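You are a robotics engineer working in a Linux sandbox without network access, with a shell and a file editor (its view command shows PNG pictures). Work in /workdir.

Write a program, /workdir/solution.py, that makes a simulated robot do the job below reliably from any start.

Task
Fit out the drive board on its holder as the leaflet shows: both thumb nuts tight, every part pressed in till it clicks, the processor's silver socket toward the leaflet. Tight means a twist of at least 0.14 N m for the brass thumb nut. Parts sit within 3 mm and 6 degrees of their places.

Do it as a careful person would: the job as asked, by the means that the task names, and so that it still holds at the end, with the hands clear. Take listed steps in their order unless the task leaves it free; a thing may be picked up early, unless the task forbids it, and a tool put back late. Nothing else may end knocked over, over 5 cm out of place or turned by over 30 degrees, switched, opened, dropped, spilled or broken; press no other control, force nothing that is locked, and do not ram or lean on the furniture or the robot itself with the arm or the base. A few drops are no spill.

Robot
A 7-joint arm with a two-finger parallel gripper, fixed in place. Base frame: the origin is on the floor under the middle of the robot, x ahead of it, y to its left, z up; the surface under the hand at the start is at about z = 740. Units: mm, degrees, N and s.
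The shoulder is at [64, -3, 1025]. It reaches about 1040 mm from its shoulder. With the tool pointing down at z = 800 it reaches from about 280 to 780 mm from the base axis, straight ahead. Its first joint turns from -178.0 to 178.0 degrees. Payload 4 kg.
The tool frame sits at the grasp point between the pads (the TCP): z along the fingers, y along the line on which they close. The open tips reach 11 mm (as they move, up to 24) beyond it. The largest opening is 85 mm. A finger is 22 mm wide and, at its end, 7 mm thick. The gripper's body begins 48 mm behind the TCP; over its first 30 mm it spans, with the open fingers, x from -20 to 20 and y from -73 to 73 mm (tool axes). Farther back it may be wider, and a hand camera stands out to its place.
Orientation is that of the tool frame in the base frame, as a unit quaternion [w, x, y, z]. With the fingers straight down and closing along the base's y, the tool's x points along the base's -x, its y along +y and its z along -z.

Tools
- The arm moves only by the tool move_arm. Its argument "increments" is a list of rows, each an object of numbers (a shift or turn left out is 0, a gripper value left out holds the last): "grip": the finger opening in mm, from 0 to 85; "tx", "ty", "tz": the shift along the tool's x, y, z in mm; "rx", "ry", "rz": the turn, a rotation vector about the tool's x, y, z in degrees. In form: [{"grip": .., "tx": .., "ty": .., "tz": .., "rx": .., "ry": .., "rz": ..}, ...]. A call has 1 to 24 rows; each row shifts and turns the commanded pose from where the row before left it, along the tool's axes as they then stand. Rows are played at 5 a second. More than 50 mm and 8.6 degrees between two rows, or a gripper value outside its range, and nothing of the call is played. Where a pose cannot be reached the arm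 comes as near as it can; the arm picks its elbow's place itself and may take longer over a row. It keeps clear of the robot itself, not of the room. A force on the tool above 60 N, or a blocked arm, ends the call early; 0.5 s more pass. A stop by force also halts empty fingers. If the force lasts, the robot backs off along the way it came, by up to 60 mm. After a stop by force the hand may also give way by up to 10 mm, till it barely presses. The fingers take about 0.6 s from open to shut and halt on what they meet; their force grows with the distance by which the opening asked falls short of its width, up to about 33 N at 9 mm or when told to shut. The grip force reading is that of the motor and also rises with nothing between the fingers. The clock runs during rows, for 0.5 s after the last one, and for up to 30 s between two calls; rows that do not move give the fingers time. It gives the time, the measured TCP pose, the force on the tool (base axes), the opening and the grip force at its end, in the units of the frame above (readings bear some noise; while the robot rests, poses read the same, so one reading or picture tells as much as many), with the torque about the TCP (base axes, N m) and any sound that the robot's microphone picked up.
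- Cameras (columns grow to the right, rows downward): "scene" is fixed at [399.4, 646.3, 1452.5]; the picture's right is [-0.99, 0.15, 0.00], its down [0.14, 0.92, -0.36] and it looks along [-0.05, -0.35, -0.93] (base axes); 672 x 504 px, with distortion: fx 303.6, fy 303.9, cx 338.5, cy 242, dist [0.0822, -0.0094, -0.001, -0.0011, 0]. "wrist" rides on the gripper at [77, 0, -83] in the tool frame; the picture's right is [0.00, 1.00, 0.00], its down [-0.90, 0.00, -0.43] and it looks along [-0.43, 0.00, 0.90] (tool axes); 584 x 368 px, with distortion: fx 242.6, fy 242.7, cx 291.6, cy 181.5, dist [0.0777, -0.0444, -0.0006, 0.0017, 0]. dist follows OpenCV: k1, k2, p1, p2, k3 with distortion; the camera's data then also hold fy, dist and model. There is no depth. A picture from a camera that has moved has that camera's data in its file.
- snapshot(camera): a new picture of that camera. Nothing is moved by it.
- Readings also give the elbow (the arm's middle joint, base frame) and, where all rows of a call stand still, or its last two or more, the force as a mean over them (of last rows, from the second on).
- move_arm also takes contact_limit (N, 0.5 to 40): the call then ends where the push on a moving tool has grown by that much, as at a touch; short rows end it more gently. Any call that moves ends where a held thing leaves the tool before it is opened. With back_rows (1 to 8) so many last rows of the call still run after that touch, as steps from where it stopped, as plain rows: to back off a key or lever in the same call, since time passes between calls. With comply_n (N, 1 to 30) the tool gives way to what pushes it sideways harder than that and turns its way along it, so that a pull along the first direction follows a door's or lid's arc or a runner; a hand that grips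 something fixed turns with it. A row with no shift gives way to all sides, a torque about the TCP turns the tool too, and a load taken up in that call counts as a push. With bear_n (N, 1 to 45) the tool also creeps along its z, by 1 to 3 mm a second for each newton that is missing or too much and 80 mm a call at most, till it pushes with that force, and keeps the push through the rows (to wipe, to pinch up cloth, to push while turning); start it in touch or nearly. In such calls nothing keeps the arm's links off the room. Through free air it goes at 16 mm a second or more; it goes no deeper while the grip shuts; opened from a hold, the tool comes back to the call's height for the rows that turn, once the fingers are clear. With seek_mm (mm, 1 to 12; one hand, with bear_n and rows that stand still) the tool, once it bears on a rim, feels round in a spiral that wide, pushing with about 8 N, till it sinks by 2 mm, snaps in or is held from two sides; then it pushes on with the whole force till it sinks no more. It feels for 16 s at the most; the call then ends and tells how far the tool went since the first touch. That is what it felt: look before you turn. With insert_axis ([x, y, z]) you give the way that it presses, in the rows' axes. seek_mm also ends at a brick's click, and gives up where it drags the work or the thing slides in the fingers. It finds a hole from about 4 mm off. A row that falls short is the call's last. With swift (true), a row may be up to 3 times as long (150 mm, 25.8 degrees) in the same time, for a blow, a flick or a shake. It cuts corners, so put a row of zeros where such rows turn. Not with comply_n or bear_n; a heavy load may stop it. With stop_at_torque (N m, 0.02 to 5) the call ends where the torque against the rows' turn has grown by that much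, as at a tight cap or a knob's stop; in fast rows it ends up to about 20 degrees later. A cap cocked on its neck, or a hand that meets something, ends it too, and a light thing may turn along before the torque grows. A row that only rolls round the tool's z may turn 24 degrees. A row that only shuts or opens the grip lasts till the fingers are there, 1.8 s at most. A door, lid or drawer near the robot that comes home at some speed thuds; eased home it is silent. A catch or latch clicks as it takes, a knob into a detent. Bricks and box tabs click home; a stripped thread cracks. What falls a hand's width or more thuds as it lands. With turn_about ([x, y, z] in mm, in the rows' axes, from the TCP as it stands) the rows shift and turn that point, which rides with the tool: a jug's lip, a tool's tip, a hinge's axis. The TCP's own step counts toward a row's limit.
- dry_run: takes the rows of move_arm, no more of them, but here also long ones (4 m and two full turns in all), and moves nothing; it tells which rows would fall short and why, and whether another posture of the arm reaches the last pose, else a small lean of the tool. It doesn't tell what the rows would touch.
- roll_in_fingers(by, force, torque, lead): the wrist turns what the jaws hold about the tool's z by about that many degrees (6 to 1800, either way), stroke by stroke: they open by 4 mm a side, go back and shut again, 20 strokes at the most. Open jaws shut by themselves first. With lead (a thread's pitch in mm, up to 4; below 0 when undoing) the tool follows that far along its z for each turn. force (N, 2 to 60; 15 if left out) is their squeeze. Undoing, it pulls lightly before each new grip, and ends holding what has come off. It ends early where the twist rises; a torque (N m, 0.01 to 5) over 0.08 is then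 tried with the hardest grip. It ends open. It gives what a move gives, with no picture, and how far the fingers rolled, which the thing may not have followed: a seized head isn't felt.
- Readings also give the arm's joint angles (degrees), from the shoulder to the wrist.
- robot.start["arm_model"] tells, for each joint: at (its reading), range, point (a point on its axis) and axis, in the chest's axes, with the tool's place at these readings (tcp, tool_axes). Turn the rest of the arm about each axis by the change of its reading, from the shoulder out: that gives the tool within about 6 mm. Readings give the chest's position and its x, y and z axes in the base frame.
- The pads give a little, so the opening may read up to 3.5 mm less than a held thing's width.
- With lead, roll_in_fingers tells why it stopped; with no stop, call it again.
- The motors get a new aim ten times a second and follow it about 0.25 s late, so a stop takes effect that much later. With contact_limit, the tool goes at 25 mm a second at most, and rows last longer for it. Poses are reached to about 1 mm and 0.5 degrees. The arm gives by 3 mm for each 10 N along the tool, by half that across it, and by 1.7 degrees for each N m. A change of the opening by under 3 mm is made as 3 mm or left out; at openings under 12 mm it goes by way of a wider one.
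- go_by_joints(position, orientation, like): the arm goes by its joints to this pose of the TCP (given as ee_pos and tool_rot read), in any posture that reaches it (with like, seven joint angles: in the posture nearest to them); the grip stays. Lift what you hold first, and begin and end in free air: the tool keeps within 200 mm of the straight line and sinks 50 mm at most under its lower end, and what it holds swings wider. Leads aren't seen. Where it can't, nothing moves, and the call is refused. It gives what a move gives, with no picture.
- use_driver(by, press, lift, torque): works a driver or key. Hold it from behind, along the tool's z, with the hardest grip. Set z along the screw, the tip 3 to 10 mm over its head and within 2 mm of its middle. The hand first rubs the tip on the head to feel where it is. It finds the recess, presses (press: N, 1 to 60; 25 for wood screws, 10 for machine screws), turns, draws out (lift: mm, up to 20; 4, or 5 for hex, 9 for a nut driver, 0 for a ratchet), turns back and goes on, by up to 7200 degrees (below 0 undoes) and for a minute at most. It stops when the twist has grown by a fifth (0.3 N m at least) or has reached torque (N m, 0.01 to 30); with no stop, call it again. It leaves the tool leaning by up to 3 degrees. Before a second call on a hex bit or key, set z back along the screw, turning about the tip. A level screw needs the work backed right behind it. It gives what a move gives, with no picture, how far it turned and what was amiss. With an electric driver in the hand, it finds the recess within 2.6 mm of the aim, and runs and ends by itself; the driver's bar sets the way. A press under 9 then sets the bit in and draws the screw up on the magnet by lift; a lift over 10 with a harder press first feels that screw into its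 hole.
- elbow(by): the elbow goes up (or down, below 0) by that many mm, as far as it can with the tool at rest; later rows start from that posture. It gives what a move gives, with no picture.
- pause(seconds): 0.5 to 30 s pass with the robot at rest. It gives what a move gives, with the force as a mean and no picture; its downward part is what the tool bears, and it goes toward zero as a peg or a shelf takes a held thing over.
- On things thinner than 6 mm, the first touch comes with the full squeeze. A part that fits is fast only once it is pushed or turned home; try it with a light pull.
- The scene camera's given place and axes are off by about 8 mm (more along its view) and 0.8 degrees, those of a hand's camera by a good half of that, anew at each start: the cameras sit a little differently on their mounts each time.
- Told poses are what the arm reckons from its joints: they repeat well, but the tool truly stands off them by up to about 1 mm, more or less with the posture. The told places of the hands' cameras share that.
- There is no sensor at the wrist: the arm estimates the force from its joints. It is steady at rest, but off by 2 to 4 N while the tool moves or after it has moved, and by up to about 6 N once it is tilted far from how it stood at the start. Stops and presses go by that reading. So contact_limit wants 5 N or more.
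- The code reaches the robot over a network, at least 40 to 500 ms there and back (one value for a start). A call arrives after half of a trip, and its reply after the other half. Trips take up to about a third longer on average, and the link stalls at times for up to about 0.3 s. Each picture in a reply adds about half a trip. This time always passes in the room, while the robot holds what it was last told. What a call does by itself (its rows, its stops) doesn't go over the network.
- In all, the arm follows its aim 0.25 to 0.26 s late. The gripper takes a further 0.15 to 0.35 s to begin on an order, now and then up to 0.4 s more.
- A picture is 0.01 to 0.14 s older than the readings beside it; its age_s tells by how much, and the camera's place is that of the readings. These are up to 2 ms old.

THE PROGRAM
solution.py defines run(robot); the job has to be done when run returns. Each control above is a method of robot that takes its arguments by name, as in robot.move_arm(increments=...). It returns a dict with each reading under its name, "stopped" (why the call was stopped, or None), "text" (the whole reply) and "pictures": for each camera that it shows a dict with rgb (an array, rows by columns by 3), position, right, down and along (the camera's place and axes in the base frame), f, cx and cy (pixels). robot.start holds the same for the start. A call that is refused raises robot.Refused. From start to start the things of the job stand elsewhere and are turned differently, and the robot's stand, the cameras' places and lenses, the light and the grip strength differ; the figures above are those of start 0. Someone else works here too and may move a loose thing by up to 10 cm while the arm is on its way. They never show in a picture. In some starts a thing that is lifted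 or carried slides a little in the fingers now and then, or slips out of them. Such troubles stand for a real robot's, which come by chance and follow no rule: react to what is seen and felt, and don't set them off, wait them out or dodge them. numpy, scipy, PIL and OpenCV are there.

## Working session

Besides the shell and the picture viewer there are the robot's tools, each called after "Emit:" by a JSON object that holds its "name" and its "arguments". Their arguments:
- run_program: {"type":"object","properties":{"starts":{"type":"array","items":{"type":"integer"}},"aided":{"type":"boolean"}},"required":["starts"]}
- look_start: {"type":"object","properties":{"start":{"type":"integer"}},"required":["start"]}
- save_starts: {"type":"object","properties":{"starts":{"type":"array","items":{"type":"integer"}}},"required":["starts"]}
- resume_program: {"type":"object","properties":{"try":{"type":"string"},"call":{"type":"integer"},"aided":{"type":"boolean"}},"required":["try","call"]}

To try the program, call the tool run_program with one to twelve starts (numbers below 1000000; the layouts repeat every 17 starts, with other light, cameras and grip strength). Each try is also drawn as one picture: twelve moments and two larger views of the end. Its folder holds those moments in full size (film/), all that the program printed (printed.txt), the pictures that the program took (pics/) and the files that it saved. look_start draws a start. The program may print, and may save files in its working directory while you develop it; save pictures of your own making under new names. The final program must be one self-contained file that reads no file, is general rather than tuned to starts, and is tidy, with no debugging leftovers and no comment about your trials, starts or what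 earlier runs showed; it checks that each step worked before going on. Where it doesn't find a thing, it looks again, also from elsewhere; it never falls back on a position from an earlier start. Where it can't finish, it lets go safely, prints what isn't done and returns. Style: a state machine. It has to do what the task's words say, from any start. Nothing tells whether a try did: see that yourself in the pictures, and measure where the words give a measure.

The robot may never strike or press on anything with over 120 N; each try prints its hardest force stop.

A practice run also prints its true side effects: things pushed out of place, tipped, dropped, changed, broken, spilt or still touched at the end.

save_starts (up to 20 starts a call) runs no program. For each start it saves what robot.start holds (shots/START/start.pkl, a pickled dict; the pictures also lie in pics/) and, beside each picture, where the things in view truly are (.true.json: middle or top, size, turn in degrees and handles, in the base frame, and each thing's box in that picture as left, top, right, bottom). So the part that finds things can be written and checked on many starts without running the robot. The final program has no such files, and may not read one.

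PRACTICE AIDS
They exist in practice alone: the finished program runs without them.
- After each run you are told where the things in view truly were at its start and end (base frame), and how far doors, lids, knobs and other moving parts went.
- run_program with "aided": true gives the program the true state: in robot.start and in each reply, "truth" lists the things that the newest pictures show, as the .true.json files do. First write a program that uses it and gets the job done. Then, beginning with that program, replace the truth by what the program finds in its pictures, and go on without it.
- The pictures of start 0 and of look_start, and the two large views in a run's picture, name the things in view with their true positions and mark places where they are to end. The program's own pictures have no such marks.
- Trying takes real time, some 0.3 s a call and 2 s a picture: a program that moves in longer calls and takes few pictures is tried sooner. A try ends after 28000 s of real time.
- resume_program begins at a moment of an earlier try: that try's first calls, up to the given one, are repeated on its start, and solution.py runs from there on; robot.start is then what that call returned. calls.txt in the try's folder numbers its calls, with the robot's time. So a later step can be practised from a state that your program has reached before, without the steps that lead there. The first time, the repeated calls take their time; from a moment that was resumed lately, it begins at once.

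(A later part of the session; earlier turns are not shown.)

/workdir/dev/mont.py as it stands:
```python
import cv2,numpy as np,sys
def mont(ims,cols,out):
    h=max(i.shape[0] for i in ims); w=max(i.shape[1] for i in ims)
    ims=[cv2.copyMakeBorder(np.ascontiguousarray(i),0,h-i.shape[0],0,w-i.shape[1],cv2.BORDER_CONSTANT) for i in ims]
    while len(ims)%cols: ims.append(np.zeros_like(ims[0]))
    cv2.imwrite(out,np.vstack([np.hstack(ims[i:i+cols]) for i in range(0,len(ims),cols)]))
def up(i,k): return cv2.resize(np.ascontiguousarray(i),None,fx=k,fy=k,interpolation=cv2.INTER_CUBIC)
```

```bash
cd /workdir/runs; for r in 015 016 017 018; do echo == $r; cut -c1-230 ${r}_start0/printed.txt | head -24; done; grep -h "roll" */calls.txt | head -3 | cut -c1-200; ls 018_start0 015_start0 | head -60
```

```text
== 015
no -135 -45 0
== 016
[([570.0, 225.0, 781.0], -163.0, 0)] [([570.0, 195.0, 772.0], -90.0, 0)] [569.2  224.9  803.6   60.26]
[([571.0, 226.0, 780.0], 91.0, 1)] [570.3  225.5  802.8  -46.67]
(-1.5, 0) [-0.9  0.4] 7.0 -> [-0.8  0.5] 7.0 [ 0.5 -0.5  4.4] None
(-0.75, 0) [-0.6  0.5] 6.8 -> [-0.6  0.6] 6.8 [-0.1 -0.1  4.5] None
(0, 0) [0.3 0. ] 6.7 -> [0.4 0. ] 6.7 [2.1 0.3 5.7] None
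(0.75, 0) [ 0.8 -0.2] 6.8 -> [ 0.9 -0.2] 6.8 [ 0.  -1.5  2.9] None
(1.5, 0) [ 1.2 -0.1] 6.6 -> [1.2 0.2] 6.6 [-0.9  0.9  4.1] None
(2.25, 0) [2.5 0.1] 6.6 -> [2.9 0.3] 6.6 [ 0.6 -0.1  2.3] None
(0.5, -2) [ 0.8 -2.6] 6.3 -> [ 0.9 -2.5] 6.3 [ 1.1 -0.5  2.1] None
(0.5, -1.3) [ 0.  -1.2] 5.1 -> [ 0.  -1.2] 5.1 [1.5 1.  4.1] None
(0.5, -0.7) [ 0.4 -0.8] 5.4 -> [ 0.4 -0.7] 5.4 [-0.7 -1.3  4.9] None
(0.5, 0.7) [0.7 0.6] 6.5 -> [0.7 0.7] 6.5 [ 0.2 -0.6  5.8] None
(0.5, 1.3) [1.  1.7] 6.3 -> [0.8 1.6] 6.3 [0.7 0.2 4.6] None
(0.5, 2) [0.5 1.7] 6.1 -> [0.6 1.7] 6.0 [ 1.2 -0.6  5.5] None
[([571.0, 227.0, 781.0], 90.0, 0)] [570.6  227.5  803.7  -46.67]
== 017
[([570.0, 225.0, 781.0], -163.0, 0)] [([570.0, 195.0, 772.0], -90.0, 0)] [569.2  224.9  803.6   60.26]
[([570.0, 225.0, 780.0], 91.0, 1)] [568.8  224.6  802.3  -46.67]
(0, 0) [0.3 0.2] 5.4 -> [0.4 0.3] 1.8 [2.9 0.5 2. ] None
(-1.8, 0) [-0.2 -0.1] 1.7 -> [-0.2  0. ] 1.5 [ 1.9 -0.1  6. ] None
(-1.2, 0) [-0.6 -0.2] 1.7 -> [-0.7 -0.2] 1.5 [ 0.6 -1.7  5.5] None
(-0.6, 0) [-0.3 -0.2] 1.5 -> [-0.4 -0.2] 1.4 [ 1.1 -0.4  6.6] None
(0, 0) [0.1 0. ] 1.5 -> [0.1 0.1] 1.2 [-1.5 -1.2  5.8] None
(0.6, 0) [0.  0.2] 2.1 -> [0.1 0.2] 1.8 [-0.3 -0.9  7.6] None
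(1.2, 0) [0.4 0. ] 6.0 -> [0.6 0.1] 6.1 [-3.8 -1.6  5.8] None
(1.8, 0) [2.3 1. ] 6.7 -> [2.3 0.9] 6.7 [0.  0.5 7.1] None
(0, -1.8) [ 0.1 -2. ] 6.8 -> [ 0.3 -2. ] 6.8 [ 0.2 -1.9  7.8] None
(0, -1.2) [ 0.6 -1. ] 6.7 -> [ 0.7 -1. ] 6.7 [-1.2 -1.3  6. ] None
(0, -0.6) [-0.4  0.1] 1.2 -> [0.  0.2] 1.0 [-1.9 -1.5  8.7] None
(0, 0.6) [-0.1 -0.1] 1.3 -> [0.2 0.1] 1.1 [-0.2  0.   6.1] None
(0, 1.2) [0.2 1.5] 6.7 -> [0.2 1.5] 6.7 [ 1.2 -0.1  5.7] None
[([570.0, 225.0, 780.0], 90.0, 0)] [569.6  225.   803.   -46.77]
== 018
50 -0.7634633071918415 [ 3.9 -0.8 -2. ] [ 15.3  61.7 -16.1  90.4 -50.6  48.8 -42.7]
55 -0.22856368287386886 [ 2.7 -0.7 -0.6] [ 12.3  64.6 -18.   89.8 -52.3  51.  -38.9]
60 10.777030853807673 [ 2.6  1.7 -1.6] [  9.9  66.7 -19.4  88.3 -52.8  54.9 -37.5]
-60 -0.5229691461922812 [ 0.2  1.  -0.6] [ -8.5  83.9 -57.5  87.    0.5  39.4 104.3]
-70 1.562374192973607 [2.5 0.6 0.2] [-11.9  92.5 -61.5  83.4  -0.1  44.5 110. ]
-76 14.267376319825871 [1.7 0.7 0.1] [-13.5  97.  -64.3  81.3  -1.1  48.3 112.5]
relay [434.23 182.85 747.6 ] -87.07902357514615
at t 440.8 [435.2, 162.4, 765.6] e [ 0.59  0.04  0.27  0.12  0.31 -0.23] F [3.3, -0.6, 0.0] T [0.08, 0.33, 0.18] w 30.7 0.2 []
grip t 443.7 [435.1, 162.3, 765.7] e [ 0.6   0.14  0.13  0.12  0.31 -0.23] F [3.3, -0.9, 0.2] T [0.08, 0.33, 0.17] w 19.2 32.7 ['mean force: [3.31, -0.86, 0.2]']
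place [  58.87   63.88    0.     79.64   35.28   80.27 -154.15] -75
over t 451.2 [415.0, 248.2, 817.1] e [-0.53  0.11 -0.57  0.19  0.19  0.34] F [2.1, -0.4, 0.7] T [0.05, 0.38, -0.16] w 19.2 32.8 []
[  73.1   60.7   26.3   81.2   17.1   76.7 -136.7]
[([420.0, 230.0, 759.0], 105.0, 1)]
touch t 457.3 [415.4, 247.8, 767.3] e [-0.09  0.25 -0.12 -0.22 -0.1   0.16] F [3.7, 1.2, 1.1] T [-0.04, 0.35, -0.39] w 19.2 32.6 ["stopped in row 1: the force on the tool changed by as much as was asked; the commanded pose now lie
0.1295148091567171
[([420.0, 230.0, 751.0], 105.0, 0)]
terminal [518.02  24.06 745.9 ] -39.388404102142154
at t 472.9 [533.0, 11.5, 766.1] e [-0.77  0.35 -0.61  0.12  0.33 -0.22] F [2.2, 0.2, -2.2] T [0.07, 0.3, 0.05] w 32.9 0.1 []
grip t 475.6 [533.0, 11.5, 766.1] e [-0.77  0.35 -0.61  0.12  0.33 -0.22] F [2.3, 0.2, -2.3] T [0.07, 0.32, 0.05] w 20.8 32.1 ['mean force: [2.23, 0.2, -2.28]']
place [ -2.8   62.55   0.    83.73 -32.62  79.34 157.82] 45
over t 486.7 [433.9, 146.6, 817.2] e [ 0.35  0.34  0.86 -0.13 -0.16  0.23] F [2.7, -0.7, -1.6] T [0.13, 0.15, 0.2] w 20.8 32.3 []
[-33.9  79.3 -68.2  83.4  22.3  77.9 106. ]
[([579.0, 333.0, 746.0], -114.0, 90), ([420.0, 160.0, 761.0], -134.0, 0)]
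touch t 492.4 [434.5, 146.1, 765.8] e [ 1.69  0.47 -0.08  0.14  0.06 -0.2 ] F [1.5, 0.6, 1.4] T [-0.05, 0.29, 0.2] w 20.8 32.3 []
41 125.4 s roll_in_fingers
43 184.5 s roll_in_fingers
45 243.8 s roll_in_fingers
015_start0:
calls.txt
film
film.png
pics
printed.txt
s0.pkl
s0.png
s1.pkl
s1.png
s2.pkl
s2.png
solution.py
v00.pkl
v00.png
v01.pkl
v01.png
v02.pkl
v02.png
v03.pkl
v03.png
v04.pkl
v04.png
v05.pkl
v05.png
v06.pkl
v06.png
v07.pkl
v07.png
v08.pkl
v08.png
v09.pkl
v09.png
v10.pkl
v10.png
v11.pkl
v11.png
v12.pkl
v12.png
v13.pkl
v13.png
v14.pkl
v14.png
v15.pkl
v15.png
v16.pkl
v16.png

018_start0:
calls.txt
film
film.png
pics
printed.txt
red0.pkl
red0.png
red1.pkl
red1.png
relay0.pkl
relay0.png
```

```bash
cd /workdir/runs; f=$(grep -l roll_in */solution.py | tail -1); echo $f; awk '/^def run/,0' $f | head -60; grep -v "^roll" $(dirname $f)/printed.txt | cut -c1-220 | head -30; grep -l roll_in */solution.py
```

```text
010_start0/solution.py
def run(robot):
    a=Arm(robot); K=a.kinematics
    T=downward([518.6,270.8,786],0)
    T[:3,:3]=downward([0,0,0],bearing(a.pose[:2,0]))[:3,:3]
    a.settle(T); say(a,'at')
    for i in range(3):
        r=a.take(robot.roll_in_fingers(by=720,force=15,torque=0.2,lead=0.8)); say(a,'roll'); p=snap(a,'n%d'%(5+i)); print(tr(p,'nut'))
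        if r['fingers rolled']<700 and i>0: break
    a.aim=a.pose; a.move(raised(a.pose,60),opening=36)
    P=shift(446,322,746.6)@turn(Z,-7)
    G=downward(carry(P,[0,0,0.5+tip_reach(18)]),-7+90)
    travel(a,raised(G,45),opening=34); p=snap(a,'c0')
    P=fitpart(p,PROCESSOR,P); print(desc(P))
    G=downward(carry(P,[0,0,0.5+tip_reach(18)]),bearing(P[:2,1]))
    a.settle(G); say(a,'at'); a.grip(0); say(a,'grip'); p=snap(a,'c1')
    hold=inverse(a.pose)@P
    a.move(raised(G,70),step=20); say(a,'lift'); p=snap(a,'c2')
    T=B0@shift(-66,2,8.2)@inverse(hold)
    travel(a,raised(T,40)); say(a,'over'); p=snap(a,'c3')
    a.settle(raised(T,10),tolerance=0.2); say(a,'hover'); p=snap(a,'c4'); print(tr(p,'proc'))
    a.move(raised(T,-1),contact_limit=5); say(a,'down'); print(a.pose[2,3]-T[2,3]); p=snap(a,'c5'); print(tr(p,'proc'))
    for i in range(8):
        a.move(raised(a.aim,-1.5)); say(a,'push'); print(a.pose[2,3]-T[2,3])
        if a.force[2]>30: break
    p=snap(a,'c6'); print(tr(p,'proc'))
at t 245.2 [518.4, 271.0, 786.2] e [-0.28 -0.47 -0.27  0.19 -0.39 -0.21] F [2.1, -0.7, -0.7] T [0.06, 0.23, -0.08] w 31.9 0.1 [] ["joints allow a turn about the tool's z of"]
[([700.0, 376.0, 747.0], 135.0, 0), ([519.0, 271.0, 767.0], -177.0, 0)]
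[([700.0, 376.0, 747.0], 135.0, 0), ([519.0, 271.0, 767.0], -178.0, 0)]
[445.07 322.53 746.6   -6.66]
at t 284.9 [444.1, 323.3, 771.3] e [ 0.33 -0.01 -0.32  0.15  0.24 -0.04] F [2.4, 1.1, -1.4] T [-0.15, 0.35, 0.0] w 32.9 0.0 [] ["joints allow a turn about the tool's z of"]
grip t 286.4 [445.0, 323.4, 773.6] e [ 0.52  0.88 -2.62  0.16  0.4  -0.04] F [3.0, 0.7, 3.9] T [-0.02, 0.4, -0.08] w 14.9 32.9 ['mean force: [2.58, 0.72, 2.25]'] ['mean force', "joints allow a turn about the tool's z of"
lift t 288.4 [446.1, 322.2, 841.7] e [-0.21  1.06 -0.21  0.09  0.08 -0.01] F [2.7, -0.4, 0.0] T [0.03, 0.25, -0.06] w 14.9 33.2 [] ["joints allow a turn about the tool's z of"]
over t 292.6 [572.9, 261.5, 834.1] e [ 0.54  0.37 -0.1   0.02 -0.12  0.12] F [0.8, 0.8, 1.2] T [-0.14, 0.15, -0.03] w 14.9 33.2 [] ["joints allow a turn about the tool's z of"]
hover t 299.1 [572.6, 261.8, 803.6] e [ 1.16  0.47  0.54  0.09 -0.04  0.04] F [3.1, 2.3, -0.1] T [-0.33, 0.4, -0.07] w 14.9 32.5 [] ["joints allow a turn about the tool's z of"]
[([571.0, 263.0, 779.0], -90.0, 10)]
down t 300.9 [572.6, 261.8, 801.6] e [0. 0. 0. 0. 0. 0.] F [3.1, 0.1, 0.4] T [0.0, 0.43, -0.04] w 14.9 33.5 ["stopped in row 1: the force on the tool changed by as much as was asked; the commanded pose now lies on the ro
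7.600000000000023
[([571.0, 263.0, 777.0], -90.0, 10)]
push t 302.3 [572.7, 261.8, 801.6] e [ 0.11 -0.   -1.5   0.    0.    0.  ] F [2.8, 0.0, 1.9] T [-0.01, 0.43, -0.03] w 14.9 33.5 [] ["joints allow a turn about the tool's z of"]
7.600000000000023
push t 303.3 [572.7, 261.8, 801.6] e [ 0.11 -0.01 -3.    0.11  0.11  0.  ] F [1.9, -0.7, 5.4] T [0.02, 0.43, -0.03] w 14.9 32.7 [] ["joints allow a turn about the tool's z of"]
7.600000000000023
push t 304.3 [572.7, 261.8, 801.6] e [ 0.12 -0.01 -4.5   0.11  0.11  0.  ] F [1.4, -1.0, 7.1] T [0.02, 0.47, -0.03] w 14.9 33.3 [] ["joints allow a turn about the tool's z of"]
7.600000000000023
push t 305.4 [572.8, 261.8, 801.6] e [ 0.22 -0.01 -6.    0.23  0.11  0.  ] F [0.3, -1.7, 10.3] T [0.03, 0.5, -0.01] w 14.9 32.3 [] ["joints allow a turn about the tool's z of"]
7.600000000000023
push t 306.4 [572.8, 261.8, 801.6] e [ 0.23 -0.01 -7.5   0.23  0.11  0.  ] F [-0.3, -2.0, 11.8] T [0.03, 0.51, 0.0] w 14.9 32.8 [] ["joints allow a turn about the tool's z of"]
7.600000000000023
push t 307.4 [572.9, 261.8, 801.5] e [ 0.34 -0.02 -8.9   0.23  0.11  0.  ] F [-1.3, -2.6, 15.0] T [0.02, 0.55, 0.0] w 14.9 32.9 [] ["joints allow a turn about the tool's z of"]
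7.5
push t 308.4 [572.9, 261.8, 801.5] e [  0.34  -0.02 -10.4    0.23   0.11   0.  ] F [-1.8, -3.0, 16.5] T [0.02, 0.58, 0.0] w 14.9 32.6 [] ["joints allow a turn about the tool's z of"]
7.5
push t 309.4 [573.0, 261.8, 801.4] e [  0.45  -0.02 -11.8    0.23   0.11   0.  ] F [-1.0, -3.4, 19.2] T [0.04, 0.65, -0.02] w 14.9 32.5 [] ["joints allow a turn about the tool's z of"]
7.399999999999977
[([572.0, 263.0, 776.0], -90.0, 9)]
009_start0/solution.py
010_start0/solution.py
```

```bash
cd /workdir/runs; awk '/^def run/,0' 009_start0/solution.py | head -40; cut -c1-260 009_start0/printed.txt | tail -22; grep -h -o "joints allow.*" -r 010_start0/printed.txt | head -1
```

```text
def run(robot):
    a=Arm(robot); K=a.kinematics
    P=shift(422,102,740)
    G=downward(carry(P,[0,0,4+tip_reach(21)]),0)
    travel(a,raised(G,45),opening=38); p=snap(a,'n0')
    P=fitpart(p,NUT,P,FLAT[:2]); print(desc(P))
    G=downward(carry(P,[0,0,4+tip_reach(21)]),0)
    a.settle(G); say(a,'at'); a.grip(0); say(a,'grip')
    hold=inverse(a.pose)@P
    a.move(raised(G,70),step=20); say(a,'lift'); p=snap(a,'n1')
    T=B0@shift(-76,-51,0)@turn(Z,90)@inverse(hold)
    travel(a,raised(T,40)); say(a,'over'); p=snap(a,'n2')
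    a.settle(raised(T,16),tolerance=0.2); say(a,'hover'); p=snap(a,'n3'); print(tr(p,'nut'))
    a.move(raised(T,0),contact_limit=5); say(a,'down'); print(a.pose[2,3]-T[2,3]); p=snap(a,'n4'); print(tr(p,'nut'))
    for i in range(3):
        r=a.take(robot.roll_in_fingers(by=720,force=15,torque=0.2,lead=0.8)); say(a,'roll'); print(a.pose[2,3]-T[2,3]);p=snap(a,'n%d'%(5+i)); print(tr(p,'nut'))
[422.46 103.33 740.     0.  ]
at t 57.8 [421.8, 103.1, 768.0] e [-0.24 -0.1   0.01  0.24  0.26 -0.32] F [2.3, 2.0, -1.6] T [-0.28, 0.35, 0.05] w 38.1 0.1 [] ["joints allow a turn about the tool's z of"]
grip t 59.4 [421.8, 103.2, 768.1] e [-0.24 -0.2  -0.09  0.24  0.26 -0.32] F [2.3, 1.9, -1.6] T [-0.27, 0.32, 0.04] w 21.7 32.7 ['mean force: [2.18, 2.02, -1.67]'] ['mean force', "joints allow a turn about the tool's z of"]
lift t 61.0 [422.7, 103.5, 838.6] e [ 0.24 -0.17 -0.32  0.23 -0.   -0.  ] F [1.6, -1.4, 0.1] T [0.11, 0.19, 0.0] w 21.7 32.9 [] ["joints allow a turn about the tool's z of"]
over t 63.7 [517.2, 272.4, 826.3] e [-0.65 -0.83  0.6  -0.11  0.   -0.  ] F [2.2, -1.7, -2.5] T [0.19, 0.24, 0.08] w 21.1 32.9 [] ["joints allow a turn about the tool's z of"]
hover t 65.2 [517.9, 271.4, 802.7] e [0.06 0.17 0.2  0.   0.11 0.  ] F [1.7, 1.2, 0.0] T [-0.29, 0.12, 0.0] w 21.1 33.2 [] ["joints allow a turn about the tool's z of"]
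[([700.0, 376.0, 747.0], 135.0, 0), ([518.0, 272.0, 782.0], -140.0, 1)]
down t 67.2 [518.5, 270.8, 791.6] e [0. 0. 0. 0. 0. 0.] F [1.5, 1.6, -1.0] T [-0.43, 0.29, 0.1] w 21.1 32.7 ["stopped in row 1: the force on the tool changed by as much as was asked; the commanded pose now lies on the row's line, as far along as the tool got"]
4.7000000000000455
[([700.0, 376.0, 747.0], 135.0, 0), ([519.0, 271.0, 771.0], -139.0, 0)]
roll t 125.4 [518.3, 270.6, 791.8] e [-0.2   0.2  -0.2   0.8   0.    0.35] F [2.7, -0.4, -0.3] T [-0.01, 0.25, 0.02] w 31.9 0.0 ['mean force: [2.64, -0.34, -0.22]', 'fingers rolled: 720.0', 'strokes: 6'] ['mean force', 'fingers rolled', 'strokes']
4.899999999999977
[([700.0, 376.0, 747.0], 135.0, 0), ([519.0, 271.0, 770.0], -137.0, 0)]
roll t 184.5 [519.0, 270.4, 792.8] e [ 0.51  0.4  -1.2   1.49  0.11  0.12] F [2.1, 0.5, -0.9] T [-0.15, 0.27, 0.0] w 31.9 0.1 ['mean force: [2.09, 0.43, -1.0]', 'fingers rolled: 720.0', 'strokes: 6'] ['mean force', 'fingers rolled', 'strokes']
5.899999999999977
[([700.0, 376.0, 747.0], 135.0, 0), ([519.0, 271.0, 768.0], -135.0, 0)]
roll t 243.8 [518.5, 270.0, 794.3] e [ 0.02  0.8  -2.7   2.29  0.11  0.35] F [3.3, 0.8, 0.1] T [-0.15, 0.45, -0.06] w 31.6 0.0 ['mean force: [3.25, 0.65, 0.19]', 'fingers rolled: 720.0', 'strokes: 6'] ['mean force', 'fingers rolled', 'strokes']
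7.399999999999977
[([700.0, 376.0, 747.0], 135.0, 0), ([519.0, 271.0, 767.0], -134.0, 0)]
joints allow a turn about the tool's z of"]
```

```bash
cd /workdir/dev; ls ../runs/018_start0/*.png ../runs/022_start0/*.png ../runs/007_start0/*.png| tr '\n' ' '; cat > w2.py <<'E'
from lib import *
fs=['018_start0/relay1','010_start0/c3','009_start0/n2','018_start0/red1']
ims=[]
for f in fs:
    try: ims.append(up(cv2.imread('/workdir/runs/'+f+'.png')[120:330,190:400],2))
    except Exception as e: print(f,e)
cv2.imwrite('a.png',np.hstack(ims))
E
python3 w2.py
```

```text
../runs/007_start0/b0.png ../runs/007_start0/b1.png ../runs/007_start0/b2.png ../runs/007_start0/b3.png ../runs/007_start0/b4.png ../runs/007_start0/b5.png ../runs/007_start0/b6.png ../runs/007_start0/b7.png ../runs/007_start0/film.png ../runs/018_start0/film.png ../runs/018_start0/red0.png ../runs/018_start0/red1.png ../runs/018_start0/relay0.png ../runs/018_start0/relay1.png ../runs/018_start0/relay2.png ../runs/018_start0/relay3.png ../runs/018_start0/terminal0.png ../runs/018_start0/terminal1.png ../runs/018_start0/terminal2.png ../runs/018_start0/terminal3.png ../runs/022_start0/f0_0.png ../runs/022_start0/f0_1.png ../runs/022_start0/f1_0.png ../runs/022_start0/f1_1.png ../runs/022_start0/f2_0.png ../runs/022_start0/f2_1.png ../runs/022_start0/f3_0.png ../runs/022_start0/f3_1.png ../runs/022_start0/f4_0.png ../runs/022_start0/f4_1.png ../runs/022_start0/f5_0.png ../runs/022_start0/f5_1.png ../runs/022_start0/film.png ../runs/022_start0/v.png 
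```

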